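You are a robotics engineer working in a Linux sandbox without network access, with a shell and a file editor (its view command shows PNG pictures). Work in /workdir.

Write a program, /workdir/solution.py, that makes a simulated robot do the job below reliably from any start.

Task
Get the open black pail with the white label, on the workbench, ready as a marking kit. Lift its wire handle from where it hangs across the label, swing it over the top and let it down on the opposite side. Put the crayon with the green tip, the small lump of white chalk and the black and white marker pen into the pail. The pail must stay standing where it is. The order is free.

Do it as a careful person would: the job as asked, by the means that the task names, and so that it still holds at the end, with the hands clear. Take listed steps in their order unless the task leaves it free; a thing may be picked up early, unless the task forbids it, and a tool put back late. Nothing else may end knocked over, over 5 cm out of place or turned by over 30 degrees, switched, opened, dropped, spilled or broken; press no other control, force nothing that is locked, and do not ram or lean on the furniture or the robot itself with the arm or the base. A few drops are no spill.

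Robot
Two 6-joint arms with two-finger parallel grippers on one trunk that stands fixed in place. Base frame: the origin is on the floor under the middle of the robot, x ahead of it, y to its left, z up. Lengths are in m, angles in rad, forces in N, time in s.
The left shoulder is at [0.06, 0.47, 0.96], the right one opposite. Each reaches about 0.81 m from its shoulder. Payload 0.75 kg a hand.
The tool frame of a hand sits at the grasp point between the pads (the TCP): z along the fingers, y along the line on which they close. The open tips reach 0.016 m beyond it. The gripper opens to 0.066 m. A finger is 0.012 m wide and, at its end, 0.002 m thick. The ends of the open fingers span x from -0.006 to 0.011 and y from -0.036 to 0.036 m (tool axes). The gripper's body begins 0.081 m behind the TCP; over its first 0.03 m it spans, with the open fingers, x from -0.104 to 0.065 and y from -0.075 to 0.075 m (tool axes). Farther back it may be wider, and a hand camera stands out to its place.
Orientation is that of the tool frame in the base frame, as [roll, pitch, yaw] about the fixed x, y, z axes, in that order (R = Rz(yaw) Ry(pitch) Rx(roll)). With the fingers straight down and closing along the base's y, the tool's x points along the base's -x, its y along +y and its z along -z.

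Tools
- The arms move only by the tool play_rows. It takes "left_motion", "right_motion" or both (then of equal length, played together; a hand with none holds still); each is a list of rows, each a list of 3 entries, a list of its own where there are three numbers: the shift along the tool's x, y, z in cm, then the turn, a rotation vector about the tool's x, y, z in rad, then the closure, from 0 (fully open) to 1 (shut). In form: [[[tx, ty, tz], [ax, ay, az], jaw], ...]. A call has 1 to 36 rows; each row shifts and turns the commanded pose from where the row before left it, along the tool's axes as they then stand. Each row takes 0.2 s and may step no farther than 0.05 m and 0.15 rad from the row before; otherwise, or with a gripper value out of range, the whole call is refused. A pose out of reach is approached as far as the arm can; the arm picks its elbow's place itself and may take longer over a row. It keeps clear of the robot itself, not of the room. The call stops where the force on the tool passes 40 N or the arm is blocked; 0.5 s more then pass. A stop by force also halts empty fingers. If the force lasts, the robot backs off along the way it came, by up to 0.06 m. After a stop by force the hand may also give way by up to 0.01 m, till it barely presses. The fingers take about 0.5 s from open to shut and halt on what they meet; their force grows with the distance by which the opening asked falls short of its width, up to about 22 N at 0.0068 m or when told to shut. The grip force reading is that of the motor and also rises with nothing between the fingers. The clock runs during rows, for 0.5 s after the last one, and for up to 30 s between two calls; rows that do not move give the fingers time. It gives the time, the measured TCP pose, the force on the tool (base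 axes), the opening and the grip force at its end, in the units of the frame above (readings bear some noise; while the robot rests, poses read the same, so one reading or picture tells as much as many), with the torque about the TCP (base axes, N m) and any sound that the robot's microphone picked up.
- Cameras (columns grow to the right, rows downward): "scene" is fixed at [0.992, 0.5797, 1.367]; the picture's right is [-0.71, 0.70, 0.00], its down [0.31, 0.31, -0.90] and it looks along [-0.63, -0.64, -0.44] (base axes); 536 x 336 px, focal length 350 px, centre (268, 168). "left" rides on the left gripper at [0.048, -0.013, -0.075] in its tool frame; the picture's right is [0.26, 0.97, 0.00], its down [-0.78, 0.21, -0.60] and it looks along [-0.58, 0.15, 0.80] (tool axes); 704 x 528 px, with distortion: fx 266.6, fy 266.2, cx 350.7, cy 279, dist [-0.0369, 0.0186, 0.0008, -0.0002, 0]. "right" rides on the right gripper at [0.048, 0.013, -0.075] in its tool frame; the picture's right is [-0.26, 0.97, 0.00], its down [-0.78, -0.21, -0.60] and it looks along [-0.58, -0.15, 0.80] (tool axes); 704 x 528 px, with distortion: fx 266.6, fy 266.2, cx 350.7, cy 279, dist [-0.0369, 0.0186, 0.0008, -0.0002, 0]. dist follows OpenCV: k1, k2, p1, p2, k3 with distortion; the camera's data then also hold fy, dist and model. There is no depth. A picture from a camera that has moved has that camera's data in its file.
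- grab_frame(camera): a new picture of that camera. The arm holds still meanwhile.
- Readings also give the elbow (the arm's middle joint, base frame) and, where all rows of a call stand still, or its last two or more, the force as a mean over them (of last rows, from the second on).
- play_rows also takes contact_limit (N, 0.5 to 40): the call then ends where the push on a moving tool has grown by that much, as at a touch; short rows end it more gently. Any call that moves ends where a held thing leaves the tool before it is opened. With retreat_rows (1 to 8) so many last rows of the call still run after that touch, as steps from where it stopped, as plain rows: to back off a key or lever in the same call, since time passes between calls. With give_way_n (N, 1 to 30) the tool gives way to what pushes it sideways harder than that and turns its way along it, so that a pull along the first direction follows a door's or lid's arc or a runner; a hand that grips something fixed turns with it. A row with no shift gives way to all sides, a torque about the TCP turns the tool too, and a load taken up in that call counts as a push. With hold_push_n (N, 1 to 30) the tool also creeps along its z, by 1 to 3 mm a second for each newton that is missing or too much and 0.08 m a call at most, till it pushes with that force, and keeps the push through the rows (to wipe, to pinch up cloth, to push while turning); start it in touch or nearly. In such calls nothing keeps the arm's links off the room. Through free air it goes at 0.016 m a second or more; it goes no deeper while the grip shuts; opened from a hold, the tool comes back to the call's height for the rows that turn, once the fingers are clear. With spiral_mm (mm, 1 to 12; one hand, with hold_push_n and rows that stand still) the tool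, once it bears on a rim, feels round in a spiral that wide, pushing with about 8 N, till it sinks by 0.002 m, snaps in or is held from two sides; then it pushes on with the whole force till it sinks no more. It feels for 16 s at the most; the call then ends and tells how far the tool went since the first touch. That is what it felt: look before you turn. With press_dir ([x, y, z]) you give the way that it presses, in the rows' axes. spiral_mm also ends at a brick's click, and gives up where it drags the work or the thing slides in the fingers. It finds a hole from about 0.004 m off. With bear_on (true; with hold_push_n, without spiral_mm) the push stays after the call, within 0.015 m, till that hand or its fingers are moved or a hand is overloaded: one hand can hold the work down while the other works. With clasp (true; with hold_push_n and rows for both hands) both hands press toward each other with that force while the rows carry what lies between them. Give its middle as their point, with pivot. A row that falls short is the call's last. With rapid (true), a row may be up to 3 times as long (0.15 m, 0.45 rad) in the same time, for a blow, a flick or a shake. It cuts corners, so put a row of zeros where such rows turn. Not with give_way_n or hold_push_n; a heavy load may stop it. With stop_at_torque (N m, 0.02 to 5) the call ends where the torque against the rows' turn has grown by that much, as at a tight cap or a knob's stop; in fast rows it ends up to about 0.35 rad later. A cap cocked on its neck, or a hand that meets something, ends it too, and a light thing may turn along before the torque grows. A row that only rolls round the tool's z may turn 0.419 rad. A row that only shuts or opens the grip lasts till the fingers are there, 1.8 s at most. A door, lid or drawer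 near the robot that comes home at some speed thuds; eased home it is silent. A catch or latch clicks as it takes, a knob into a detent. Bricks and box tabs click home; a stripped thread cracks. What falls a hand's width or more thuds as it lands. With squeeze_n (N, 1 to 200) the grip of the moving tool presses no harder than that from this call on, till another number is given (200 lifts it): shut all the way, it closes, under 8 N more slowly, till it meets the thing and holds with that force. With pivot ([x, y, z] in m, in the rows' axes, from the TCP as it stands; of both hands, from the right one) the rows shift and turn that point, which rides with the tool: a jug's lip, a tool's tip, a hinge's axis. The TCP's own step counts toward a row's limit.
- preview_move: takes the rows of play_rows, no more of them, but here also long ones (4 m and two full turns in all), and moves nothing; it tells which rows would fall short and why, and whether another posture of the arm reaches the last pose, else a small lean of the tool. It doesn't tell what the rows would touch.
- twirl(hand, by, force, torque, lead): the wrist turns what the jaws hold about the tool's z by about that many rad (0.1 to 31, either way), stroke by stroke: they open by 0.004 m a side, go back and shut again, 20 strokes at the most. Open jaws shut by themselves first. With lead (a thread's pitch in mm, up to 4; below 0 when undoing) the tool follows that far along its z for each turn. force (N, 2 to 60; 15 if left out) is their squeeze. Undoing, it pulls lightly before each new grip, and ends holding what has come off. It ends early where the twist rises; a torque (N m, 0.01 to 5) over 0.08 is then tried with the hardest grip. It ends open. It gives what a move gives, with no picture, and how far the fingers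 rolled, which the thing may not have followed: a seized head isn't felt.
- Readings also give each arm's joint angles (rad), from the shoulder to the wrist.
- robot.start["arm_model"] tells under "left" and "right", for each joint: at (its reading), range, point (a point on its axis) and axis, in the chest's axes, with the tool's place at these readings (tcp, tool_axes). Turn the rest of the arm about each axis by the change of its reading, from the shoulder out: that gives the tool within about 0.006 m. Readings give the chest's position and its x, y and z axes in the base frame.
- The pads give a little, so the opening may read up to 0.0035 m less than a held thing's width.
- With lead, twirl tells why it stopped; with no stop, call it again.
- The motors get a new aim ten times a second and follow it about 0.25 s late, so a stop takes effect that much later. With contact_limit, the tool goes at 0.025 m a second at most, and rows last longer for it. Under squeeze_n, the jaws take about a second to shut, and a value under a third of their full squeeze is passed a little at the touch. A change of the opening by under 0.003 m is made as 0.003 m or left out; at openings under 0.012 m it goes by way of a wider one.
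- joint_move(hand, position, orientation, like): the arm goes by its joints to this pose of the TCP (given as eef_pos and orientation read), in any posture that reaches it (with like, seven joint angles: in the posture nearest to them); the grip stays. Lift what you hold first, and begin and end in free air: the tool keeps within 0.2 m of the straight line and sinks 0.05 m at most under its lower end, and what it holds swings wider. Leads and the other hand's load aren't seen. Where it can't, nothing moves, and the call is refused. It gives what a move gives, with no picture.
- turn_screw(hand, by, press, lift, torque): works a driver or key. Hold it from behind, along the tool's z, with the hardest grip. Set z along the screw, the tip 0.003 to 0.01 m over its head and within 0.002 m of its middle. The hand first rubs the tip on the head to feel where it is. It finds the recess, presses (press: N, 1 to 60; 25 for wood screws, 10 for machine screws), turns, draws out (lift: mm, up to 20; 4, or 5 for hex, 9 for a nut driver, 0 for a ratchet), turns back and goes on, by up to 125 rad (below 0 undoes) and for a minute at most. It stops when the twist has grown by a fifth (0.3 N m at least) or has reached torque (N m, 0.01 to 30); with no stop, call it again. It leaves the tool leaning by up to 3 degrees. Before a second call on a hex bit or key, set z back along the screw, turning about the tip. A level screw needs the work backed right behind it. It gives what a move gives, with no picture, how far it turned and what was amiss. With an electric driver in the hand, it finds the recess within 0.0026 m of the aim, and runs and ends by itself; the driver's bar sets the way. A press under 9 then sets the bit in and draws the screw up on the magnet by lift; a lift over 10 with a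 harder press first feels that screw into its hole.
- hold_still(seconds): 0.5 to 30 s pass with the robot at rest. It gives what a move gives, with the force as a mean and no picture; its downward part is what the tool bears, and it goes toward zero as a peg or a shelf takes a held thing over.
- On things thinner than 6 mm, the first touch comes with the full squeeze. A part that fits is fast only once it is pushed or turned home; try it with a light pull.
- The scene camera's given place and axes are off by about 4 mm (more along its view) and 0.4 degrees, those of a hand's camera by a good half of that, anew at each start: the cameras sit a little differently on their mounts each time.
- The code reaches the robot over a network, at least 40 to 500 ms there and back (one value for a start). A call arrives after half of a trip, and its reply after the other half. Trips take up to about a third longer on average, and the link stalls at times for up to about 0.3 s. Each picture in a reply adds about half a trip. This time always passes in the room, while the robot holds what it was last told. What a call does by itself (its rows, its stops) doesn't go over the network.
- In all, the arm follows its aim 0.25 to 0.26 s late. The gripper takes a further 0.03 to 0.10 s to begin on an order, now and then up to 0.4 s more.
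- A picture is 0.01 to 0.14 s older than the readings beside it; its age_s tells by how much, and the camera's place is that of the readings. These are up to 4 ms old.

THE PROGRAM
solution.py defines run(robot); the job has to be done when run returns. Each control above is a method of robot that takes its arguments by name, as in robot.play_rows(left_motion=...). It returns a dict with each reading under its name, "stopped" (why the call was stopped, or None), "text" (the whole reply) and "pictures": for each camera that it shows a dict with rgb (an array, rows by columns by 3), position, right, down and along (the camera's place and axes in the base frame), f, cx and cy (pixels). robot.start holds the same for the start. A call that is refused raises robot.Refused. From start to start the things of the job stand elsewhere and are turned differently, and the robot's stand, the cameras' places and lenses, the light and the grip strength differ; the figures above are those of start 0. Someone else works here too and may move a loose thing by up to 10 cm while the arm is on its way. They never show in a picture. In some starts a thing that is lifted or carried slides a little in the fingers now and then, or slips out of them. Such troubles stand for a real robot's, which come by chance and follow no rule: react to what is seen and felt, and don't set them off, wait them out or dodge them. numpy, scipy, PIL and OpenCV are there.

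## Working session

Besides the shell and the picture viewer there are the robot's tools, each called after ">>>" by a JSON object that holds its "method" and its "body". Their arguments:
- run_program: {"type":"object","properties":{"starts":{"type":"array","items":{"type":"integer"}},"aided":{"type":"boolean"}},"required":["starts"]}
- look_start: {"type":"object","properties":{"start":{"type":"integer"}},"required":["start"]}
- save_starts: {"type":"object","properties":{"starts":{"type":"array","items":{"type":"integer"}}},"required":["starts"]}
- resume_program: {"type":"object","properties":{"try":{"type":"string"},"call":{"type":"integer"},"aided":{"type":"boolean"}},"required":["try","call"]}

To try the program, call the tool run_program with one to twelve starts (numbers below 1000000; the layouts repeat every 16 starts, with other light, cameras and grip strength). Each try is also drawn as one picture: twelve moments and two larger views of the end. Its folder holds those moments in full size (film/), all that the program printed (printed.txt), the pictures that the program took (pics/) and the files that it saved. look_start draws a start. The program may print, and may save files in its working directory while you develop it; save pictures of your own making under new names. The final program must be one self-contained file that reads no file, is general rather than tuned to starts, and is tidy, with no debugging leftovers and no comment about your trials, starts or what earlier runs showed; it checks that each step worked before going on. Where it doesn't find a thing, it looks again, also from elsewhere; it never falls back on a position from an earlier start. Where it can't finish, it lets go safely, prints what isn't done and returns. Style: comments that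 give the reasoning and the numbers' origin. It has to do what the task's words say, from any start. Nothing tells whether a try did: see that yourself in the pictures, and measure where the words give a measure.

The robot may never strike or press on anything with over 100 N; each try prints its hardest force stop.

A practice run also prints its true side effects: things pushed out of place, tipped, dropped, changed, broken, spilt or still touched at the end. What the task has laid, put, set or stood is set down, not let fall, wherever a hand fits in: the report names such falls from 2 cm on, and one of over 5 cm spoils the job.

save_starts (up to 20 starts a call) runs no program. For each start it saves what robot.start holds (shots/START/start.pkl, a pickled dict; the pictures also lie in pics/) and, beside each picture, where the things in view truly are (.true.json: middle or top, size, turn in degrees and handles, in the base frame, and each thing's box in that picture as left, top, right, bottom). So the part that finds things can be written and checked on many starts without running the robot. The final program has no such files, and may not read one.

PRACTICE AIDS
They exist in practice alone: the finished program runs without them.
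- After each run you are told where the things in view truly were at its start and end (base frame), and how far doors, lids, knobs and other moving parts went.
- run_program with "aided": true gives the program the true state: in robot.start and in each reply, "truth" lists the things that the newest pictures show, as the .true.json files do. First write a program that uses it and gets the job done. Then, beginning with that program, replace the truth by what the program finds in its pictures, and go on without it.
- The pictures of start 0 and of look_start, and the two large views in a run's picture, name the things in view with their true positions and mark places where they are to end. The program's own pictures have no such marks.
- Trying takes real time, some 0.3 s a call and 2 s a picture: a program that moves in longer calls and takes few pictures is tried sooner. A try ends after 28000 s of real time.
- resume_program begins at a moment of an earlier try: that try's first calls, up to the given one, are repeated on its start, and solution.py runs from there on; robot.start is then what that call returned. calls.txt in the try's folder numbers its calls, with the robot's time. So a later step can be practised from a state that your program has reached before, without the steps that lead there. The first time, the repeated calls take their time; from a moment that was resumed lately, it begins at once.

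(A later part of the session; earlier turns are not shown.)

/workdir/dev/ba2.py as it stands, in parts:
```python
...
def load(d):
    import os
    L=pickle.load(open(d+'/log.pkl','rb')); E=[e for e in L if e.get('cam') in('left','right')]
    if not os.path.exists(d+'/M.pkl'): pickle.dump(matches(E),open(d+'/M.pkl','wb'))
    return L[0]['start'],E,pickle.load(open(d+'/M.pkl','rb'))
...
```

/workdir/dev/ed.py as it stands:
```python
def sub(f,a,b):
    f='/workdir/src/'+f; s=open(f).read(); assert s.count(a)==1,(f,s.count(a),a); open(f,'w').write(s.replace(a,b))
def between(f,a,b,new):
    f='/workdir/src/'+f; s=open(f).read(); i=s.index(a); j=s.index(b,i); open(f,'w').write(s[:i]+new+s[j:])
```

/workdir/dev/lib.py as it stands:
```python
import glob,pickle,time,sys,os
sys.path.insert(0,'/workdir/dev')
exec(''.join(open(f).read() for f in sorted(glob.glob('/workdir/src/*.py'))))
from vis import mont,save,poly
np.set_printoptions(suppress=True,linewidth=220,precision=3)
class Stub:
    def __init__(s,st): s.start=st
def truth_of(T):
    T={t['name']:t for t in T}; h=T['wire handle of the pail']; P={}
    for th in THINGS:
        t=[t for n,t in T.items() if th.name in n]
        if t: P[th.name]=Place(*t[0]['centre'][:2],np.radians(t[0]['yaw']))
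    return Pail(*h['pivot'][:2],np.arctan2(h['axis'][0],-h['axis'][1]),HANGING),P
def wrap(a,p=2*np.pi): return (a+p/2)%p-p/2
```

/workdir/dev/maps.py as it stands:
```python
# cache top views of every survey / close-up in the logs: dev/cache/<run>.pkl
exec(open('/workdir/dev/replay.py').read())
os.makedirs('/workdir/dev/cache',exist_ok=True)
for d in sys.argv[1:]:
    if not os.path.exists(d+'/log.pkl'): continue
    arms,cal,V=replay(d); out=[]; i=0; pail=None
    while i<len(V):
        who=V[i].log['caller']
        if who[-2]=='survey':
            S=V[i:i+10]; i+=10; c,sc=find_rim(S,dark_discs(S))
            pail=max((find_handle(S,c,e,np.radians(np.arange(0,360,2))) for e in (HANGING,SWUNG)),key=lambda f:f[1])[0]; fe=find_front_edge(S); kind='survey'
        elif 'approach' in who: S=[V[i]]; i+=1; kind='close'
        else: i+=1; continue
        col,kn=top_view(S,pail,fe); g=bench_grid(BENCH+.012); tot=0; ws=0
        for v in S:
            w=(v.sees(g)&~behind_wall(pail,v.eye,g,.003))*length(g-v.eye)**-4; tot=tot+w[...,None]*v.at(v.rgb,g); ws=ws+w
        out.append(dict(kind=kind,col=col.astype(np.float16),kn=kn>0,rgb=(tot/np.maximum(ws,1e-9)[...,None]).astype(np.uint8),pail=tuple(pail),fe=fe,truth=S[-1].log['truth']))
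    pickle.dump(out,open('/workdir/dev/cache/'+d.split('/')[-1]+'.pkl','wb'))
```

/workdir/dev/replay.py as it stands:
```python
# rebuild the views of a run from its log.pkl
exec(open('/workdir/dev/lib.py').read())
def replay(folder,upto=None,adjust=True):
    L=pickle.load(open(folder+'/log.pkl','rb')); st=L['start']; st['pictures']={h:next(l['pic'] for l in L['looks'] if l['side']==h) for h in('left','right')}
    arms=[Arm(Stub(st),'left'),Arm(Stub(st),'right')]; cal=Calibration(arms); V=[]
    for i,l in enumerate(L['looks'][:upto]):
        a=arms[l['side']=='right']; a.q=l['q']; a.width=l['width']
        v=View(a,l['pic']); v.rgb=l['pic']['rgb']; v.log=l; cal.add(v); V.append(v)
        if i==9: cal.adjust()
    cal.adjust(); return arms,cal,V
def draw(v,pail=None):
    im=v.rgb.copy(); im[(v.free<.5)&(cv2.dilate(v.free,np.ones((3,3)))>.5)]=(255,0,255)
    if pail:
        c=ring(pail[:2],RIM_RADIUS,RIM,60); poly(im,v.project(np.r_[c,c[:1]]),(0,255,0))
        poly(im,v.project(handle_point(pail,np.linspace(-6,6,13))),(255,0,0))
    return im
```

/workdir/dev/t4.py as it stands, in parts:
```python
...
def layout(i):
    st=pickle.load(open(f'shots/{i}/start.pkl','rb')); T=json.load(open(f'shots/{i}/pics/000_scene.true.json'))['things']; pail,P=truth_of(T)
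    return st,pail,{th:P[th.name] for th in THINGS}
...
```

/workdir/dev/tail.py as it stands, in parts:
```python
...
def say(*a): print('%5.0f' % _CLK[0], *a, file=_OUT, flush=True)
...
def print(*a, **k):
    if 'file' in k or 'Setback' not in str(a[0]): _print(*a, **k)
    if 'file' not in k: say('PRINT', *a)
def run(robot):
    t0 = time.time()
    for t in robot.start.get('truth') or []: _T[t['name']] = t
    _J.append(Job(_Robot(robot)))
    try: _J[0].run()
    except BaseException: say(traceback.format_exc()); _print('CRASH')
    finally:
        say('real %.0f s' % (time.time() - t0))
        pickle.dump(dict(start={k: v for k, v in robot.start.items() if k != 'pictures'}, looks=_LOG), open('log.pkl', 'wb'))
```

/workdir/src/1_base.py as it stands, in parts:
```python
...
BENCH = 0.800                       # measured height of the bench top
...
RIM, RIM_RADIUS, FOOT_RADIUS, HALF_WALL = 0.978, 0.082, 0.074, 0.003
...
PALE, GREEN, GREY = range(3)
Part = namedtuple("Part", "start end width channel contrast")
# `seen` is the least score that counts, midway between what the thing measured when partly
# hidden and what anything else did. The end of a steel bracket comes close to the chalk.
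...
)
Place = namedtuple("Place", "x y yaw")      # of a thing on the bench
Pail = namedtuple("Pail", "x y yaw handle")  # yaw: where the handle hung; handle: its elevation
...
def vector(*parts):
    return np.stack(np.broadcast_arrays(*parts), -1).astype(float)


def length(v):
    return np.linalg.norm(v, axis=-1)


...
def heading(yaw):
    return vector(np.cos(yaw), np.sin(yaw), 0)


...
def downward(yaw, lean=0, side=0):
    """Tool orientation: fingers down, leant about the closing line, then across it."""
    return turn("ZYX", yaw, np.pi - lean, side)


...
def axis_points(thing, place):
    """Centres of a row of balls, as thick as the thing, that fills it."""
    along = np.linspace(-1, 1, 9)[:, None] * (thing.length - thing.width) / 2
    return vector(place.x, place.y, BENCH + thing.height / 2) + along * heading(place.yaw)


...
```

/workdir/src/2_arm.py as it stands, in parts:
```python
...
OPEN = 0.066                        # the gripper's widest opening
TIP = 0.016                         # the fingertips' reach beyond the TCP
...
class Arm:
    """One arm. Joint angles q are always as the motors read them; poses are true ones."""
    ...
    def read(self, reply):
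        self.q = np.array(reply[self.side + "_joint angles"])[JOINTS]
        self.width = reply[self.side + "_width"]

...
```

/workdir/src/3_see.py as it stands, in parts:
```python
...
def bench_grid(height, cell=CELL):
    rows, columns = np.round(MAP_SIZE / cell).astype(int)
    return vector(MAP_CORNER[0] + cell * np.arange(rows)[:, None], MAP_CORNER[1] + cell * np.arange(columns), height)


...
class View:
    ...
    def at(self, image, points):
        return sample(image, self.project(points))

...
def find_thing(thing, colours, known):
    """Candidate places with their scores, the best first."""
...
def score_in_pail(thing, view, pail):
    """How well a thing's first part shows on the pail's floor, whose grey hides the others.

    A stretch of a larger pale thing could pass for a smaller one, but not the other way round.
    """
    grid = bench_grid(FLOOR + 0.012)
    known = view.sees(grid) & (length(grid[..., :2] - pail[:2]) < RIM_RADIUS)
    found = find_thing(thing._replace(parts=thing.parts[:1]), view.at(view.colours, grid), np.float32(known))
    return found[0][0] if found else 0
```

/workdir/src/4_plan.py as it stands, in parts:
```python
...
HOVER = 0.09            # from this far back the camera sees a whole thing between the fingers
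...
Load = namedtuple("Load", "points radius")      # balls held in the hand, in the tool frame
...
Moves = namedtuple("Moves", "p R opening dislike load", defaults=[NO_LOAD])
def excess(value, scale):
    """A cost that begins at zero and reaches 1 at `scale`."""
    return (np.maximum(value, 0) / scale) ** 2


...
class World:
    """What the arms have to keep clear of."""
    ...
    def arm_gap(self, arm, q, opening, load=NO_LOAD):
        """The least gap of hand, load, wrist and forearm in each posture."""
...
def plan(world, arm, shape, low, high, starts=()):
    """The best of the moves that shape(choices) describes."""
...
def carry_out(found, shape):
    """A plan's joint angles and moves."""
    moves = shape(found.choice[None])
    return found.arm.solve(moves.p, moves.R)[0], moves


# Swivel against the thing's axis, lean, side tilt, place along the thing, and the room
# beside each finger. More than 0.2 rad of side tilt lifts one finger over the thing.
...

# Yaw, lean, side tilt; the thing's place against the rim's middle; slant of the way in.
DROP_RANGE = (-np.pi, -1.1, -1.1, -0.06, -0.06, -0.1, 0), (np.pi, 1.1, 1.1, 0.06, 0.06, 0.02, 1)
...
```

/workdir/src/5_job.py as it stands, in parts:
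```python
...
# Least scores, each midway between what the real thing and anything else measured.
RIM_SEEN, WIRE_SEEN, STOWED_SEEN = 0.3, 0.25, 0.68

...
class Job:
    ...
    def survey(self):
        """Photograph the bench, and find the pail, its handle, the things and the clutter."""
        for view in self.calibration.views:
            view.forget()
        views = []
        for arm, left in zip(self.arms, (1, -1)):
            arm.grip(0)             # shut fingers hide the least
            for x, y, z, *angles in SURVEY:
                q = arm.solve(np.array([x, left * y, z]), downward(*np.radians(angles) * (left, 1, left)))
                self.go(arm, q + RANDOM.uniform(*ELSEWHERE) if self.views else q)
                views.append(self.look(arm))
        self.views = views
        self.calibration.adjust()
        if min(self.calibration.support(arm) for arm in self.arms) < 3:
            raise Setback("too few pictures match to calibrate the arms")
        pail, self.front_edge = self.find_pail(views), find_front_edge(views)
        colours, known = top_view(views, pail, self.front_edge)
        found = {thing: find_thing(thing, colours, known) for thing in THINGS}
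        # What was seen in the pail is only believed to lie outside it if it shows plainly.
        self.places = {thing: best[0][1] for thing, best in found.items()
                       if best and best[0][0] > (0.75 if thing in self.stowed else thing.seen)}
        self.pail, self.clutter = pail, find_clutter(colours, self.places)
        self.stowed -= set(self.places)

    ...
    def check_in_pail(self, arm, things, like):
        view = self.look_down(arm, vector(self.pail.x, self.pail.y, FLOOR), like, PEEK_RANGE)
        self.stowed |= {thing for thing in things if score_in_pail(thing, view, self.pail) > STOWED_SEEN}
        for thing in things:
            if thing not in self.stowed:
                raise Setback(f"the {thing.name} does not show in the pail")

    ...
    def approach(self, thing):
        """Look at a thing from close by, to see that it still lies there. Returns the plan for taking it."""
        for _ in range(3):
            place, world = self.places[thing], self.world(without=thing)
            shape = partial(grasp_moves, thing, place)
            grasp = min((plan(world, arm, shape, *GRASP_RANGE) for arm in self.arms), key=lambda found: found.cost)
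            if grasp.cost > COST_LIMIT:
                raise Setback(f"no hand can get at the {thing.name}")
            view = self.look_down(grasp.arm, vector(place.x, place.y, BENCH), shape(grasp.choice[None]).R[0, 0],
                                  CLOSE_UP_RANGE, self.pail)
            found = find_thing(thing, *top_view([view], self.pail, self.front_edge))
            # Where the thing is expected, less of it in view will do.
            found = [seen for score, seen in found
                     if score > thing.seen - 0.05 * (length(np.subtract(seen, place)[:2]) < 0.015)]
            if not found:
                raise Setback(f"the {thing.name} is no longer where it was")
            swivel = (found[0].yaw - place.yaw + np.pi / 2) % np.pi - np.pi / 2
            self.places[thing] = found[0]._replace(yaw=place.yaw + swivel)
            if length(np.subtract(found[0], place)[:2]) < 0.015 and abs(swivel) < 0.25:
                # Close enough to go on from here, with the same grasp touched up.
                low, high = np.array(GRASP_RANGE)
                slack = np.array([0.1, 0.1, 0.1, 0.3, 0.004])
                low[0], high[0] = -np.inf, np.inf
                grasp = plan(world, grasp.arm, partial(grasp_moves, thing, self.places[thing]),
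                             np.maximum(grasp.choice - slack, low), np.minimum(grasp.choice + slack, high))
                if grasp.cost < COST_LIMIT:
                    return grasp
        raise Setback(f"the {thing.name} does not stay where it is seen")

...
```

View /workdir/m.png

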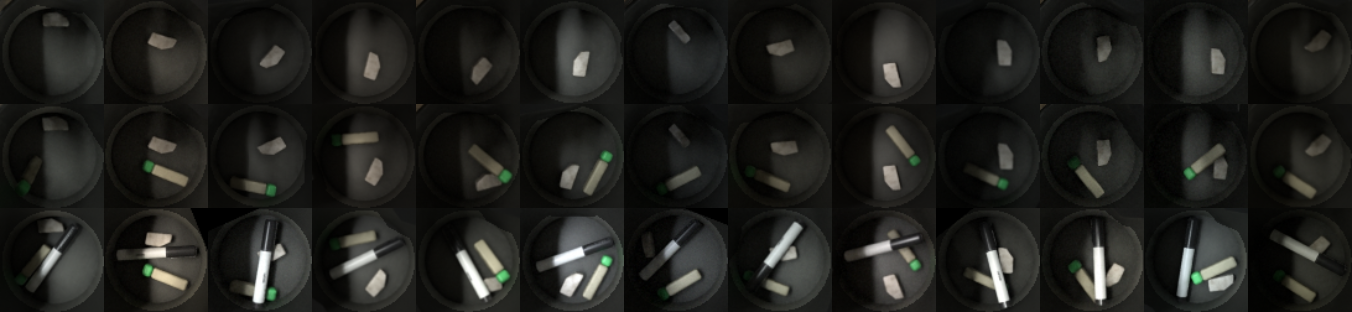

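```bash
cd /workdir; cat > /tmp/e.py <<'E'
import sys; sys.path.insert(0,'/workdir/dev')
from ed import *
between('1_base.py','# `seen` is the least','Place = namedtuple','''# `on_bench` and `in_pail` are the least scores that count, midway between what the thing and
# anything else measured. A bracket's end comes close to the chalk, the crayon to the pen's barrel.
Thing = namedtuple("Thing", "name length width height on_bench in_pail parts")
THINGS = (                          # all sizes measured; small ones first, see score_in_pail
    Thing("chalk", 0.046, 0.024, 0.014, 0.70, 0.60,
          (Part(-0.021, 0.021, 0.022, PALE, 0.3), Part(-0.021, 0.021, 0.022, GREY, 0.17))),
    Thing("crayon", 0.076, 0.018, 0.016, 0.55, 0.55,
          (Part(-0.037, -0.020, 0.018, GREEN, 0.4), Part(-0.019, 0.038, 0.017, PALE, 0.25))),
    Thing("marker pen", 0.135, 0.018, 0.018, 0.55, 0.87,
          (Part(-0.059, 0.020, 0.018, PALE, 0.4), Part(-0.067, 0.067, 0.019, GREY, 0.2))),
)
''')
sub('5_job.py','RIM_SEEN, WIRE_SEEN, STOWED_SEEN = 0.3, 0.25, 0.68','RIM_SEEN, WIRE_SEEN = 0.3, 0.25')
sub('5_job.py','else thing.seen)','else thing.on_bench)')
sub('5_job.py','thing.seen - 0.05','thing.on_bench - 0.05')
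sub('5_job.py','> STOWED_SEEN','> thing.in_pail')
between('3_see.py','    found = find_thing(thing._replace(parts','    return found[0][0] if','''    if not known.any():
        return 0
    colours = view.at(view.colours, grid)
    # On the dark floor the crayon's tip is pale too, and would make it as long as the pen's barrel.
    colours[..., PALE] -= 2 * np.maximum(colours[..., GREEN] - np.median(colours[known, GREEN]), 0)
    found = find_thing(thing._replace(parts=thing.parts[:1]), colours, np.float32(known))
''')
E
python3 /tmp/e.py
python3 - <<'E'
s=open('/workdir/dev/tail.py').read()
s=s.replace("say('real %.0f s' % (time.time() - t0))","import resource; say('real %.0f s peak %.0f MB' % (time.time() - t0, resource.getrusage(0).ru_maxrss / 1024))")
open('/workdir/dev/tail.py','w').write(s)
E
./build.sh -d
```

```text
1357 solution.py
```

>>> {"method": "run_program", "body": {"starts": [44,45,46,47,35,32], "aided": true}}

```text
start 44: the program ran to its end; ended at 447 s after 175 calls; force stops 0; side effects: none; picture: runs/024_start44/film.png
truly, at the start (base frame, m): wire handle of the pail middle [0.372, 0.1, 0.919], turned to -0.0 degrees (shut 0.0, open 170.0); marking crayon middle [0.441, -0.292, 0.808], turned -61.0 degrees; primer pail middle [0.434, 0.093, 0.889], turned 20.0 degrees; lump of chalk middle [0.541, -0.081, 0.807], turned -22.0 degrees; marker pen middle [0.503, 0.323, 0.809], turned 162.0 degrees
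truly, at the end (base frame, m): wire handle of the pail middle [0.488, 0.091, 0.99], turned to 170.0 degrees (shut 0.0, open 170.0); primer pail middle [0.432, 0.098, 0.889], turned 20.0 degrees; vice jaw middle [0.335, -0.7, 0.87], slid to -0.0 (shut 0.0, open 0.08); vice screw bar middle [0.26, -0.7, 0.846], turned to -0.0 degrees (shut 0.0, open 200.0)
truly, parts that move: wire handle of the pail turns from 0 (shut) to 170 (open) degrees: -0 at the start, -0 to 170 on the way, 170 at the end; vice jaw slides from 0 (shut) to 80 (open) mm: -0 at the start, -0 to -0 on the way, -0 at the end; vice screw bar turns from 0 (shut) to 200 (open) degrees: -0 at the start, -0 to -0 on the way, -0 at the end; left bench drawer slides from 0 (shut) to 330 (open) mm: 0 at the start, 0 to 0 on the way, 0 at the end; right bench drawer slides from 0 (shut) to 330 (open) mm: 0 at the start, 0 to 0 on the way, 0 at the end

start 45: the program ran to its end; ended at 354 s after 134 calls; force stops 0; side effects: none; picture: runs/024_start45/film.png
truly, at the start (base frame, m): wire handle of the pail middle [0.436, 0.034, 0.919], turned to -0.0 degrees (shut 0.0, open 170.0); marking crayon middle [0.591, -0.323, 0.808], turned 144.0 degrees; primer pail middle [0.495, 0.013, 0.889], turned 7.0 degrees; lump of chalk middle [0.526, -0.149, 0.807], turned 24.0 degrees; marker pen middle [0.56, 0.271, 0.809], turned 115.0 degrees
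truly, at the end (base frame, m): wire handle of the pail middle [0.551, -0.006, 0.99], turned to 170.0 degrees (shut 0.0, open 170.0); primer pail middle [0.498, 0.012, 0.889], turned 8.0 degrees; vice jaw middle [0.435, -0.7, 0.87], slid to -0.0 (shut 0.0, open 0.08); vice screw bar middle [0.36, -0.7, 0.846], turned to -0.0 degrees (shut 0.0, open 200.0)
truly, parts that move: wire handle of the pail turns from 0 (shut) to 170 (open) degrees: -0 at the start, -0 to 170 on the way, 170 at the end; vice jaw slides from 0 (shut) to 80 (open) mm: -0 at the start, -0 to -0 on the way, -0 at the end; vice screw bar turns from 0 (shut) to 200 (open) degrees: -0 at the start, -0 to -0 on the way, -0 at the end; left bench drawer slides from 0 (shut) to 330 (open) mm: 0 at the start, 0 to 0 on the way, 0 at the end; right bench drawer slides from 0 (shut) to 330 (open) mm: 0 at the start, 0 to 0 on the way, 0 at the end

start 46: the program ran to its end; ended at 445 s after 178 calls; force stops 0; side effects: none; picture: runs/024_start46/film.png
truly, at the start (base frame, m): wire handle of the pail middle [0.422, 0.085, 0.919], turned to -0.0 degrees (shut 0.0, open 170.0); marking crayon middle [0.538, -0.351, 0.808], turned -114.0 degrees; primer pail middle [0.391, 0.03, 0.889], turned -93.0 degrees; lump of chalk middle [0.482, -0.161, 0.807], turned 155.0 degrees; marker pen middle [0.534, 0.194, 0.809], turned -52.0 degrees; M8 nut middle [0.622, 0.447, 0.857], turned -7.0 degrees
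truly, at the end (base frame, m): wire handle of the pail middle [0.361, -0.025, 0.99], turned to 170.0 degrees (shut 0.0, open 170.0); primer pail middle [0.388, 0.024, 0.889], turned -92.0 degrees; vice jaw middle [0.335, -0.75, 0.87], slid to -0.0 (shut 0.0, open 0.08); vice screw bar middle [0.26, -0.75, 0.846], turned to -0.0 degrees (shut 0.0, open 200.0); M8 nut middle [0.626, 0.267, 0.857], turned 8.0 degrees
truly, parts that move: wire handle of the pail turns from 0 (shut) to 170 (open) degrees: -0 at the start, -0 to 170 on the way, 170 at the end; vice jaw slides from 0 (shut) to 80 (open) mm: -0 at the start, -0 to -0 on the way, -0 at the end; vice screw bar turns from 0 (shut) to 200 (open) degrees: -0 at the start, -0 to -0 on the way, -0 at the end; left bench drawer slides from 0 (shut) to 330 (open) mm: 0 at the start, 0 to 0 on the way, 0 at the end; right bench drawer slides from 0 (shut) to 330 (open) mm: 0 at the start, 0 to 0 on the way, 0 at the end

start 47: the program ran to its end; ended at 484 s after 176 calls; force stops 0; side effects: none; picture: runs/024_start47/film.png
truly, at the start (base frame, m): wire handle of the pail middle [0.47, 0.1, 0.919], turned to -0.0 degrees (shut 0.0, open 170.0); marking crayon middle [0.554, -0.215, 0.808], turned -168.0 degrees; primer pail middle [0.528, 0.076, 0.889], turned 4.0 degrees; lump of chalk middle [0.5, -0.319, 0.807], turned 57.0 degrees; marker pen middle [0.558, 0.2, 0.809], turned -171.0 degrees
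truly, at the end (base frame, m): wire handle of the pail middle [0.574, 0.053, 0.99], turned to 170.0 degrees (shut 0.0, open 170.0); primer pail middle [0.522, 0.074, 0.889], turned 5.0 degrees; vice jaw middle [0.385, -0.7, 0.87], slid to -0.0 (shut 0.0, open 0.08); vice screw bar middle [0.31, -0.7, 0.846], turned to -0.0 degrees (shut 0.0, open 200.0)
truly, parts that move: wire handle of the pail turns from 0 (shut) to 170 (open) degrees: -0 at the start, -0 to 170 on the way, 170 at the end; vice jaw slides from 0 (shut) to 80 (open) mm: -0 at the start, -0 to -0 on the way, -0 at the end; vice screw bar turns from 0 (shut) to 200 (open) degrees: -0 at the start, -0 to -0 on the way, -0 at the end; left bench drawer slides from 0 (shut) to 330 (open) mm: 0 at the start, 0 to 0 on the way, 0 at the end; right bench drawer slides from 0 (shut) to 330 (open) mm: 0 at the start, 0 to 0 on the way, 0 at the end

start 35: the program ran to its end; ended at 405 s after 147 calls; force stops 0; side effects: none; picture: runs/024_start35/film.png
truly, at the start (base frame, m): wire handle of the pail middle [0.409, 0.036, 0.919], turned to -0.0 degrees (shut 0.0, open 170.0); marking crayon middle [0.578, -0.256, 0.808], turned -169.0 degrees; primer pail middle [0.457, -0.004, 0.889], turned -13.0 degrees; lump of chalk middle [0.595, -0.172, 0.807], turned -139.0 degrees; marker pen middle [0.58, 0.36, 0.809], turned 137.0 degrees
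truly, at the end (base frame, m): wire handle of the pail middle [0.501, -0.038, 0.99], turned to 170.0 degrees (shut 0.0, open 170.0); primer pail middle [0.456, -0.004, 0.889], turned -10.0 degrees; vice jaw middle [0.385, -0.65, 0.87], slid to -0.0 (shut 0.0, open 0.08); vice screw bar middle [0.31, -0.65, 0.846], turned to -0.0 degrees (shut 0.0, open 200.0); M8 nut middle [0.676, 0.367, 0.857], turned 8.0 degrees
truly, parts that move: wire handle of the pail turns from 0 (shut) to 170 (open) degrees: -0 at the start, -0 to 170 on the way, 170 at the end; vice jaw slides from 0 (shut) to 80 (open) mm: -0 at the start, -0 to -0 on the way, -0 at the end; vice screw bar turns from 0 (shut) to 200 (open) degrees: -0 at the start, -0 to -0 on the way, -0 at the end; left bench drawer slides from 0 (shut) to 330 (open) mm: 0 at the start, 0 to 0 on the way, 0 at the end; right bench drawer slides from 0 (shut) to 330 (open) mm: 0 at the start, 0 to 0 on the way, 0 at the end

start 32: the program ran to its end; ended at 357 s after 139 calls; force stops 0; side effects: none; picture: runs/024_start32/film.png
truly, at the start (base frame, m): wire handle of the pail middle [0.494, 0.018, 0.919], turned to -0.0 degrees (shut 0.0, open 170.0); marking crayon middle [0.663, -0.221, 0.808], turned 81.0 degrees; primer pail middle [0.522, 0.074, 0.889], turned 90.0 degrees; lump of chalk middle [0.461, -0.313, 0.807], turned -55.0 degrees; marker pen middle [0.478, 0.253, 0.809], turned 131.0 degrees
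truly, at the end (base frame, m): wire handle of the pail middle [0.547, 0.125, 0.99], turned to 170.0 degrees (shut 0.0, open 170.0); primer pail middle [0.522, 0.074, 0.889], turned 90.0 degrees; vice jaw middle [0.435, -0.7, 0.87], slid to -0.0 (shut 0.0, open 0.08); vice screw bar middle [0.36, -0.7, 0.846], turned to -0.0 degrees (shut 0.0, open 200.0)
truly, parts that move: wire handle of the pail turns from 0 (shut) to 170 (open) degrees: -0 at the start, -0 to 170 on the way, 170 at the end; vice jaw slides from 0 (shut) to 80 (open) mm: -0 at the start, -0 to -0 on the way, -0 at the end; vice screw bar turns from 0 (shut) to 200 (open) degrees: -0 at the start, -0 to -0 on the way, -0 at the end; left bench drawer slides from 0 (shut) to 330 (open) mm: 0 at the start, 0 to 0 on the way, 0 at the end; right bench drawer slides from 0 (shut) to 330 (open) mm: 0 at the start, 0 to 0 on the way, 0 at the end
```

```bash
cd /workdir; cp solution.py dev/good_024.py; python3 dev/sum.py runs/024_* 2>&1 | cut -c1-230; for s in 46 47; do echo; grep -B9 -A12 "PRINT" runs/024_start$s/out.txt | grep -vE "plan (sight|drop)|rim n|wire n|survey" | cut -c1-150; done; grep -h heard runs/024_*/out.txt | wc -l
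```

```text
== 024_start32 357 real 398 s peak 400 MB
  rim 0.62 one 0.31 0.29 0.31 | wire 10/-26:0.43 10/-26:0.45 10/144:0.17 11/-26:0.48 11/144:0.17 1/-26:0.38 10/-26:0.08 10/144:0.43 | inpail 0.93 0.88 0.97
  things low [0.55, 0.85, 0.85, 0.88] false [0.56, 0.56] grips 0.0235 0.0180 0.0163 0.0034 0.0000 | plans drr7.6 grr5.4 grr7.0 drr6.1 drl6.9
== 024_start35 405 real 424 s peak 423 MB
  rim 0.63 one 0.34 0.39 0.29 | wire 10/-26:0.43 10/-26:0.42 10/144:0.16 11/-26:0.42 11/144:0.16 1/-26:0.29 10/-26:0.09 10/144:0.49 | inpail 0.84 0.89 0.81 0.87
  things low [0.62, 0.62, 0.62, 0.84] false [0.53, 0.53] grips 0.0219 0.0173 0.0161 0.0037 0.0000 | plans drr4.6 drr5.1 drl6.4 swl9.6 swl8.1
   207 PRINT Setback: the marker pen does not show in the pail.
== 024_start44 447 real 466 s peak 445 MB
  rim 0.56 one 0.32 0.27 0.35 | wire 10/-26:0.49 10/-26:0.49 10/144:0.17 10/-26:0.46 10/144:0.17 11/-26:0.52 11/144:0.18 1/-26:0.46 10/-26:0.05 10/144:0.50 | inpail 0.89 1.00 0.98
  things low [0.62, 0.62, 0.79, 0.81] false [0.58, 0.75] grips 0.0227 0.0175 0.0160 0.0234 0.0034 0.0000 | plans drr6.5 drr6.7 drl6.3 drr6.5 swl5.7 swr11.0 swr4.1
  miss [('let_go', ' 1.4  0.1 13.4')]
   85 STOP call 34 stopped in row 8 (right hand): the held thing left the tool; the commanded pose is now the
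   85 PRINT Setback: the right arm stopped in row 8 (right hand): the held thing left the tool; the commanded pose is now the measure
== 024_start45 353 real 383 s peak 400 MB
  rim 0.61 one 0.30 0.35 0.31 | wire 10/-26:0.45 10/-26:0.48 10/144:0.23 11/-26:0.50 11/144:0.23 1/-26:0.36 10/-26:0.05 10/144:0.44 | inpail 0.90 0.89 0.97
  things low [0.61, 0.61, 0.83, 0.85] false [0.58, 0.58] grips 0.0225 0.0175 0.0163 0.0035 0.0000 | plans drr6.0 drr6.2 drl6.4 swl8.2 swl8.3 swr5.2
== 024_start46 445 real 480 s peak 423 MB
  rim 0.56 one 0.21 0.25 0.25 | wire 10/-26:0.39 10/-26:0.34 10/144:0.20 10/-26:0.42 10/144:0.20 11/-26:0.45 11/144:0.19 1/-26:0.32 10/-26:0.07 10/144:0.48 | inpail 0.91 0.98 0.99
  things low [0.61, 0.61, 0.62, 0.78] false [0.51, 0.55] grips 0.0129 0.0174 0.0159 0.0227 0.0035 0.0000 | plans drr5.0 drr5.2 drl6.3 drr5.3 swl7.7
   84 PRINT Setback: the chalk is not between the fingers.
== 024_start47 484 real 511 s peak 411 MB
  rim 0.58 one 0.33 0.36 0.27 | wire 10/-26:0.44 10/-26:0.46 10/144:0.13 10/-26:0.43 10/144:0.16 11/-26:0.49 11/144:0.13 1/-26:0.43 10/-26:0.06 10/144:0.50 | inpail 0.90 0.89 0.95
  things low [0.62, 0.62, 0.86, 0.87] false [0.6, 0.63] grips 0.0223 0.0174 0.0177 0.0162 0.0035 0.0000 | plans drr7.3 drr7.4 grl20.1 grl20.8 drl9.4 drl5.1 swl6.6 swl7.8 swr8.0 swr8.4
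  miss [('retrace', '-0.4 -1.2  9.9'), ('let_go', ' 3.1 -2.5 13.6'), ('swing', '-2.6 -2.4 -6.8'), ('swing', '-0.7  0.7  6.1')]
   185 STOP call 69 stopped in row 4 (left hand): the held thing left the tool; the commanded pose is now the
   185 PRINT Setback: the left arm stopped in row 4 (left hand): the held thing left the tool; the commanded pose is now the measured

   54 plan grasp r 0.0 [-3.14 -0.   -0.   -0.    0.02]
   68 thing chalk [(0.81, [-1.0, -1.0]), (0.12, [38.0, 179.0]), (0.09, [76.0, 232.0])] dyaw -2
   68 plan grasp r 0.0 [-3.14 -0.    0.    0.    0.02]
   74   follow stow call 31 miss [ 1.8 -0.1 -1.1] 0.4deg w 0.0598
   81   grip 0.0129
   84   follow retrace call 33 miss [ 0.9 -0.3  2. ] 0.4deg w 0.0000
   84 PRINT Setback: the chalk is not between the fingers.
   87   follow let_go call 36 miss [ 0.1 -0.  -0.6] 0.2deg w 0.0200
  150 thing chalk [(0.84, [-1.0, -2.0]), (0.48, [58.0, 428.0]), (0.47, [84.0, 395.0])] dyaw -1
  150 thing crayon [(0.9, [-1.0, -2.0]), (0.25, [-22.0, 572.0]), (0.21, [180.0, -192.0])] dyaw 2
  150 thing marker [(0.86, [3.0, -3.0]), (0.86, [4.0, -3.0]), (0.4, [318.0, 274.0])] dyaw -1
  150 plan grasp r 0.0 [-3.14  0.    0.   -0.    0.02]
  159 thing crayon [(0.62, [-1.0, -2.0]), (0.21, [320.0, 475.0]), (0.21, [301.0, 338.0])] dyaw -0
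  159 plan grasp r 0.0 [-3.14 -0.   -0.    0.    0.02]

  156 inpail crayon 0.89
  156 plan grasp l 20.1 [-0.66 -0.65 -0.13 -1.    0.02]
  170 thing marker [(0.62, [3.0, -5.0]), (0.62, [3.0, -5.0]), (0.31, [133.0, 113.0])] dyaw -1
  170 plan grasp l 20.8 [-0.68 -0.66 -0.13 -1.    0.02]
  179   follow stow call 67 miss [ 0.9  0.1 -0.8] 0.1deg w 0.0658
  182   grip 0.0177
  185 STOP call 69 stopped in row 4 (left hand): the held thing left the tool; the commanded pose is now the 
  185 PRINT Setback: the left arm stopped in row 4 (left hand): the held thing left the tool; the commanded pose is now the measured one.
  188   follow let_go call 71 miss [ 3.1 -2.5 13.6] 1.6deg w 0.0200
  259 thing chalk [(0.55, [168.0, -174.0]), (0.55, [281.0, -620.0]), (0.48, [99.0, 86.0])] dyaw -6
  259 thing crayon [(0.33, [-84.0, -716.0]), (0.23, [112.0, 270.0]), (0.23, [30.0, 143.0])] dyaw 34
  259 thing marker [(0.87, [5.0, -6.0]), (0.87, [5.0, -6.0]), (0.36, [163.0, 424.0])] dyaw -1
  259 plan grasp l 3.7 [-0.23 -0.54 -0.11  0.27  0.02]
  274 thing marker [(0.92, [3.0, -5.0]), (0.92, [3.0, -5.0]), (0.46, [113.0, 144.0])] dyaw -0
  274 plan grasp l 3.9 [-0.21 -0.53 -0.12  0.29  0.02]
14
```

```bash
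cd /workdir; grep -E "thing chalk|grip|plan grasp|STOP|heard|follow (stow|retrace)" runs/024_start44/out.txt | cut -c1-150 | head -14; grep -E "thing chalk" runs/024_start44/out.txt | tail -4| cut -c1-150
cat > /tmp/p.py <<'E'
import pickle,numpy as np
for s,name in ((44,'lump of chalk'),(46,'lump of chalk'),(47,'marker pen')):
    L=pickle.load(open(f'runs/024_start{s}/log.pkl','rb')); last=None
    for l in L['looks']:
        t=l['truth'].get(name); c=t and (t['centre'],t['yaw'])
        if c!=last: print(s,'call',l['call'],c); last=c
E
python3 /tmp/p.py; OMP_NUM_THREADS=1 python3 dev/maps.py runs/024_start44 runs/024_start47; python3 dev/t6.py | head -2; ls runs/024_start47/film
```

```text
   56 thing chalk [(0.81, [-1.0, -1.0]), (0.75, [198.0, -426.0]), (0.5, [70.0, 7.0])] dyaw 1
   56 plan grasp r 0.6 [ 0.05 -0.34  0.06 -0.47  0.02]
   72 thing chalk [(0.87, [0.0, 0.0]), (0.58, [82.0, 28.0]), (0.52, [91.0, 249.0])] dyaw 1
   72 plan grasp r 0.7 [ 0.05 -0.33  0.06 -0.17  0.02]
   78   follow stow call 32 miss [0.5 0.5 0.2] 0.5deg w 0.0617
   82   grip 0.0227
   85 STOP call 34 stopped in row 8 (right hand): the held thing left the tool; the commanded pose is now the
  152 thing chalk [(0.79, [-1.0, -1.0]), (0.5, [83.0, 6.0]), (0.5, [83.0, 6.0])] dyaw -0
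  152 plan grasp r 0.0 [ 3.14 -0.   -0.    0.    0.02]
  164 plan grasp r 0.0 [ 3.14  0.   -0.   -0.    0.02]
  171   follow stow call 70 miss [ 1.  -0.6  0.6] 0.2deg w 0.0542
  174   grip 0.0175
  177   follow retrace call 72 miss [ 0.3  2.1 -1.2] 0.3deg w 0.0175
  188 heard : thud
  152 thing chalk [(0.79, [-1.0, -1.0]), (0.5, [83.0, 6.0]), (0.5, [83.0, 6.0])] dyaw -0
  248 thing chalk [(0.85, [-2.0, -0.0]), (0.46, [69.0, -154.0]), (0.43, [106.0, -18.0])] dyaw 0
  350 thing chalk [(0.46, [392.0, 409.0]), (0.46, [157.0, -189.0]), (0.46, [369.0, 184.0])] dyaw 74
  441 thing chalk [(0.51, [160.0, -194.0]), (0.46, [394.0, 404.0]), (0.44, [175.0, 33.0])] dyaw -69
44 call 5 ([0.541, -0.081, 0.807], -22.0)
44 call 44 ([0.529, -0.079, 0.807], -17.0)
44 call 108 ([0.425, 0.061, 1.032], -100.0)
44 call 114 ([0.453, 0.115, 0.811], 155.0)
44 call 154 ([0.451, 0.12, 0.811], 154.0)
46 call 5 ([0.482, -0.161, 0.807], 155.0)
46 call 43 ([0.454, -0.206, 0.807], 151.0)
46 call 111 ([0.381, 0.037, 1.021], 178.0)
46 call 117 ([0.385, 0.069, 0.811], 164.0)
46 call 157 ([0.382, 0.063, 0.811], 165.0)
47 call 5 ([0.558, 0.2, 0.809], -171.0)
47 call 79 ([0.56, 0.22, 0.809], 164.0)
47 call 110 ([0.496, 0.1, 1.069], -30.0)
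47 call 116 ([0.531, 0.098, 0.823], -7.0)
47 call 155 ([0.524, 0.096, 0.823], -6.0)
chalk survey true [0.79 0.8  0.81 0.81 0.84 0.85 0.85 0.86] false [0.75 0.63 0.63 0.58 0.58 0.58 0.58 0.58]
chalk close true [0.83 0.84 0.85 0.86 0.86 0.86 0.87 0.87] false [0.67 0.63 0.61 0.6  0.6  0.59 0.58 0.58]
00_0s.png
01_27s.png
02_47s.png
03_74s.png
04_97s.png
05_131s.png
06_165s.png
07_206s.png
08_268s.png
09_330s.png
10_396s.png
11_484s.png
```

View /workdir/m.png

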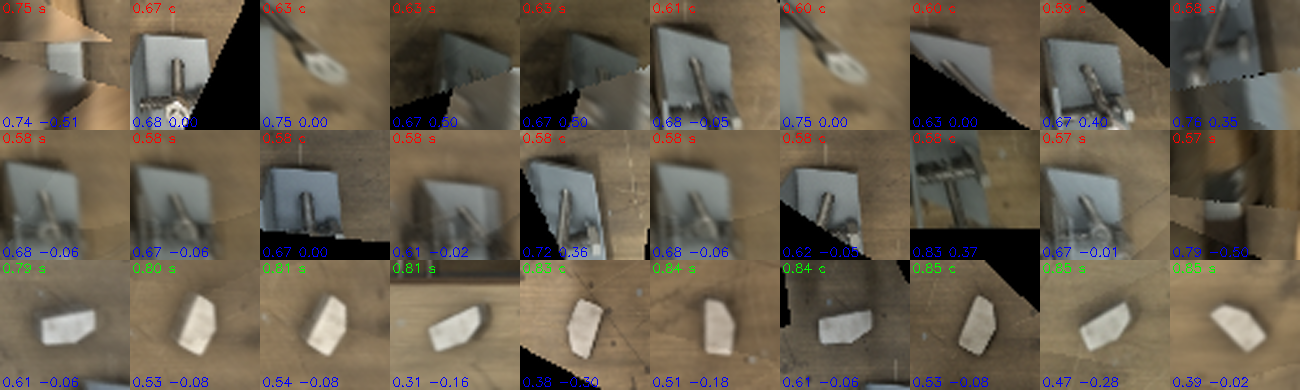

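```bash
cd /workdir; cat > /tmp/p.py <<'E'
exec(open('/workdir/dev/lib.py').read())
I=[]
for f,k in (('024_start44',0),('024_start47',0),('018_start0',0),('023_start38',0)):
    m=pickle.load(open(f'dev/cache/{f}.pkl','rb'))[k]; im=m['rgb'].copy(); im[~m['kn']]//=3; I.append(im)
cv2.imwrite('m.png',np.vstack([np.hstack(I[:2]),np.hstack(I[2:])])[...,::-1])
E
python3 /tmp/p.py
```

```text
(no output)
```

View /workdir/m.png

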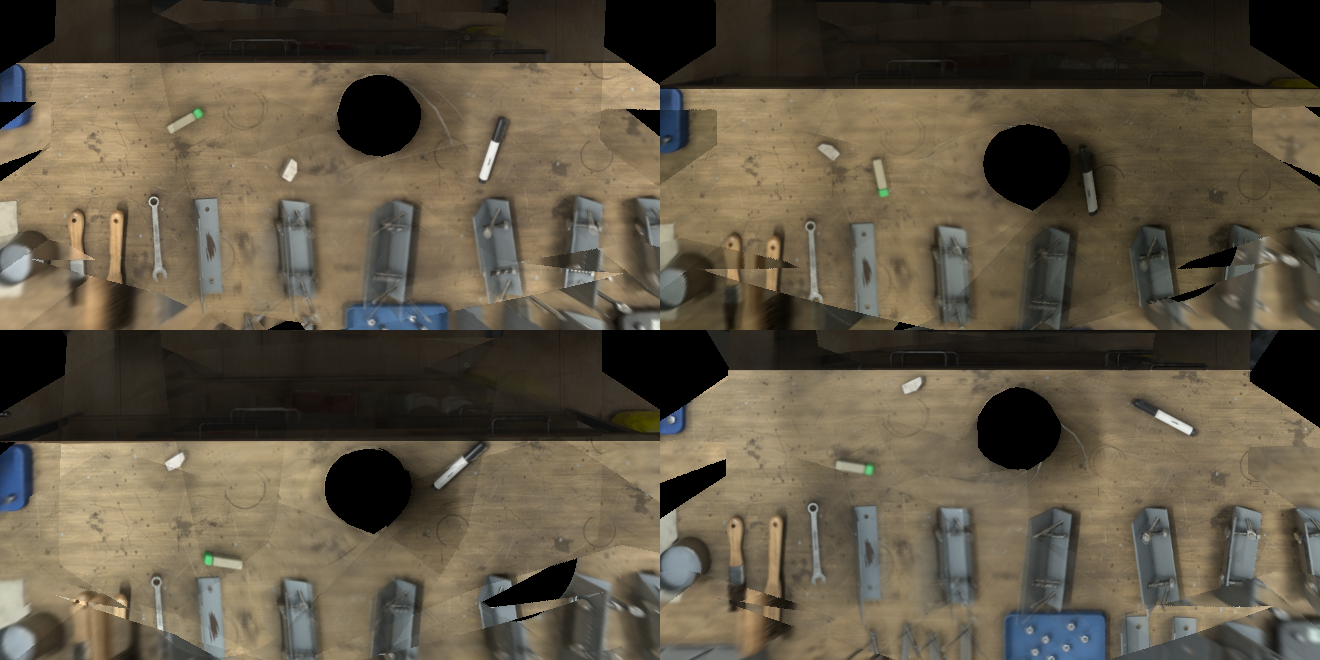

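```bash
cd /workdir; cat > /tmp/e.py <<'E'
import sys; sys.path.insert(0,'/workdir/dev')
from ed import *
between('5_job.py','        found = {thing: find_thing(thing, colours, known)','        self.pail, self.clutter = pail','''        self.places = {}
        for thing in THINGS:
            # Beyond an arm's length from the pail are only other tools, such as a brush with a pale ferrule.
            score, place = max(((score - max(length(np.subtract(place, pail[:3])[:2]) - 0.45, 0), place)
                                for score, place in find_thing(thing, colours, known)), default=(0, None))
            # What was seen in the pail is only believed to lie outside it if it shows plainly.
            if score > (0.75 if thing in self.stowed else thing.on_bench):
                self.places[thing] = place
''')
between('4_plan.py',"# Swivel against the thing's axis",'# Yaw, lean, side tilt; the thing','''# Swivel against the thing's axis, lean, side tilt, place along the thing, and the room beside each finger.
GRASP_RANGE = (-np.pi, -0.95, -0.5, -1, 0.007), (np.pi, 0.95, 0.5, 1, 0.018)


def grasp_moves(thing, place, choices, steps=5):
    """From a hover straight along the fingers to a thing on the bench.

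    Tilted sideways, the open hand has one finger too high when the other is at the
    bench. So it narrows round the thing before it takes its last step down.
    """
    swivel, lean, side, offset, room = choices.T
    endwise = (thing.length < OPEN - 0.014) & (np.abs(np.cos(swivel)) < 0.6)
    skew = (swivel - endwise * np.pi / 2 + np.pi / 2) % np.pi - np.pi / 2
    # Of a long thing only the 0.046 m beside the fingers add to its width.
    across = thing.width * np.abs(np.cos(swivel)) + min(thing.length, 0.046) * np.abs(np.sin(swivel))
    wide = np.minimum(across + 2 * room, OPEN)
    narrow = np.minimum(np.where(endwise, thing.length, thing.width) + 0.006, wide)
    # Askew, one pad meets the thing nearer its end than the other.
    offset = offset * np.maximum(thing.length / 2 - 0.02 - 0.02 * np.abs(np.sin(skew)), 0)
    R = downward(place.yaw + swivel, lean, side)
    spot = vector(place.x, place.y, BENCH + thing.height / 2) + offset[:, None] * heading(place.yaw)
    # How far the fingertips' lowest edge passes the thing's middle, when it stops 2 mm over the bench.
    first, last = (thing.height / 2 - 0.002 - (opening / 2 + 0.002) * np.abs(np.sin(side)) for opening in (wide, narrow))
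    reach = (np.c_[first[:, None].repeat(steps, 1), last] - 0.008 * np.abs(np.sin(lean))[:, None]) / -R[:, 2, 2:]
    back = np.r_[np.linspace(HOVER, 0, steps), 0] + TIP - reach
    p = (spot - 0.002 * R[..., 0])[:, None] - back[..., None] * R[:, None, :, 2]
    # The closing pads turn the thing into line with them.
    lying = axis_points(thing, Place(0, 0, 0))[:, :1] - offset[:, None, None]
    held = (spot[:, None] + lying * heading(place.yaw + skew)[:, None] - p[:, -1:]) @ R
    # Unless they pass its middle they squeeze a round thing out downward.
    dislike = ((lean / 0.6) ** 2 + (side / 0.2) ** 2 + (skew / 0.2) ** 2 + (offset / 0.025) ** 2
               + endwise * (4 + (skew / 0.1) ** 2) + excess(0.018 - (wide - across) / 2, 0.006)
               + excess(0.004 - last, 0.0012) + excess(-0.003 - first, 0.002))
    # The thing itself may lie close to something, so it only has to stay out of it.
    return Moves(p, R[:, None], np.c_[wide[:, None].repeat(steps, 1), narrow], dislike,
                 Load(held[:, None], thing.width / 2 - 0.01))


''')
E
python3 /tmp/e.py
cat > dev/t8.py <<'E'
# grasp plans for things lying near the pail
from t4 import *
from multiprocessing import Pool
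cl=np.zeros(bench_grid(0).shape[:2],np.uint8)
def show(tag,st,pail,th,pl):
    arms=[Arm(Stub(st),h) for h in('left','right')]; W=World(pail,cl,{}); sh=partial(grasp_moves,th,pl)
    b=min((plan(W,a,sh,*GRASP_RANGE) for a in arms),key=lambda p:p.cost); q,m=carry_out(b,sh); c=b.choice
    return '%s %-6s %s %5.1f skew %3.0f lean %3.0f side %3.0f off %4.1f open %.0f gap %.0f step %.0f'%(tag,th.name[:6],b.arm.side[0],min(b.cost,999),np.degrees(wrap(c[0],np.pi)),*np.degrees(c[1:3]),c[3],m.opening[0,0]*1e3,W.arm_gap(b.arm,q,m.opening[0]).min()*1e3,length(m.p[0,-1]-m.p[0,-2])*1e3)
def lay(i):
    st,pail,P=layout(i); return '\n'.join(show(i,st,pail,th,pl) for th,pl in P.items())
def near(a):
    k,gap,az,rel=a; st,pail,P=layout(2); th=THINGS[k]; d=heading(np.radians(az)); yaw=np.radians(az+90+rel); r=.08
    while length(axis_points(th,pl:=Place(*(pail[:2]+r*d[:2]),yaw))[:,:2]-pail[:2]).min()-th.width/2-FOOT_RADIUS<gap/1e3: r+=.001
    return show('gap %d az %4d'%(gap,az),st,pail,th,pl)
if __name__=='__main__':
    P=Pool(2)
    for l in P.imap(lay,(15,9,1,0)): print(l)
    for l in P.imap(near,[(k,g,az,0) for k in (0,1,2) for g in (5,25) for az in (0,50,100,180)]): print(l)
E
OMP_NUM_THREADS=1 python3 dev/t8.py
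```

```text
15 chalk  r   0.0 skew   0 lean  -0 side  -0 off  0.0 open 60 gap 14 step 0
15 crayon r   0.0 skew   0 lean   2 side  -0 off  0.0 open 54 gap 14 step 0
15 marker l   5.4 skew  15 lean  12 side -17 off -0.3 open 62 gap 12 step 6
9 chalk  r   4.7 skew -17 lean  27 side   7 off -0.8 open 66 gap 12 step 3
9 crayon r   0.0 skew   0 lean   0 side   0 off  0.0 open 54 gap 14 step 0
9 marker l   0.1 skew   0 lean  -7 side   1 off -0.0 open 54 gap 14 step 0
1 chalk  r   5.3 skew -15 lean  54 side   6 off  0.5 open 66 gap 14 step 3
1 crayon r   0.0 skew   0 lean   0 side   0 off -0.0 open 54 gap 14 step 0
1 marker l   0.0 skew   0 lean  -0 side  -0 off  0.0 open 54 gap 14 step 0
0 chalk  r   0.0 skew   0 lean   0 side  -0 off  0.0 open 60 gap 14 step 0
0 crayon r   1.3 skew  -3 lean -31 side  -7 off -0.2 open 57 gap 14 step 2
0 marker l   0.1 skew   1 lean   9 side   1 off  0.0 open 55 gap 14 step 0
gap 5 az    0 chalk  l 313.5 skew   0 lean  54 side  11 off  1.0 open 38 gap -8 step 1
gap 5 az   50 chalk  l  15.2 skew -84 lean -39 side   6 off  0.6 open 66 gap 9 step 1
gap 5 az  100 chalk  l   7.5 skew  90 lean -41 side  -1 off -0.4 open 66 gap 12 step 0
gap 5 az  180 chalk  l   8.1 skew -90 lean  48 side   1 off -0.8 open 66 gap 12 step 0
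gap 25 az    0 chalk  l  94.2 skew  30 lean  54 side  28 off -0.3 open 66 gap 2 step 17
gap 25 az   50 chalk  l  10.9 skew -15 lean  49 side   9 off -0.4 open 53 gap 8 step 3
gap 25 az  100 chalk  l   6.6 skew  90 lean -31 side  -1 off -0.5 open 66 gap 14 step 0
gap 25 az  180 chalk  l   7.2 skew -90 lean  41 side  -0 off  0.2 open 66 gap 14 step 0
gap 5 az    0 crayon l 148.4 skew   0 lean -52 side -11 off  1.0 open 33 gap -4 step 1
gap 5 az   50 crayon l  25.0 skew -19 lean  54 side  22 off  0.7 open 51 gap 4 step 9
gap 5 az  100 crayon l  26.1 skew  21 lean  54 side -22 off -0.5 open 63 gap 4 step 13
gap 5 az  180 crayon l  33.5 skew -28 lean  52 side  22 off -0.4 open 66 gap 4 step 14
gap 25 az    0 crayon l  21.4 skew   0 lean  54 side   4 off  1.0 open 40 gap 3 step 1
gap 25 az   50 crayon l   6.8 skew  -5 lean  45 side  13 off  1.0 open 46 gap 10 step 3
gap 25 az  100 crayon l   9.3 skew   0 lean  54 side  10 off  1.0 open 43 gap 9 step 3
gap 25 az  180 crayon l  17.1 skew  36 lean  39 side -16 off  0.6 open 66 gap 10 step 8
gap 5 az    0 marker l  12.1 skew   0 lean  54 side  10 off  1.0 open 37 gap 7 step 2
gap 5 az   50 marker l  13.2 skew  -5 lean  44 side  18 off  1.0 open 45 gap 7 step 5
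gap 5 az  100 marker l  14.4 skew   0 lean  52 side  12 off  1.0 open 38 gap 7 step 2
gap 5 az  180 marker r  15.1 skew   0 lean  45 side   8 off  1.0 open 32 gap 5 step 1
gap 25 az    0 marker l   5.6 skew   0 lean  54 side   3 off  0.9 open 49 gap 12 step 1
gap 25 az   50 marker l   5.1 skew  -2 lean -41 side -12 off  0.7 open 50 gap 12 step 4
gap 25 az  100 marker l   5.9 skew  -0 lean  50 side   5 off  0.9 open 52 gap 12 step 2
gap 25 az  180 marker r   6.2 skew  -4 lean  45 side   3 off  1.0 open 53 gap 11 step 1
```

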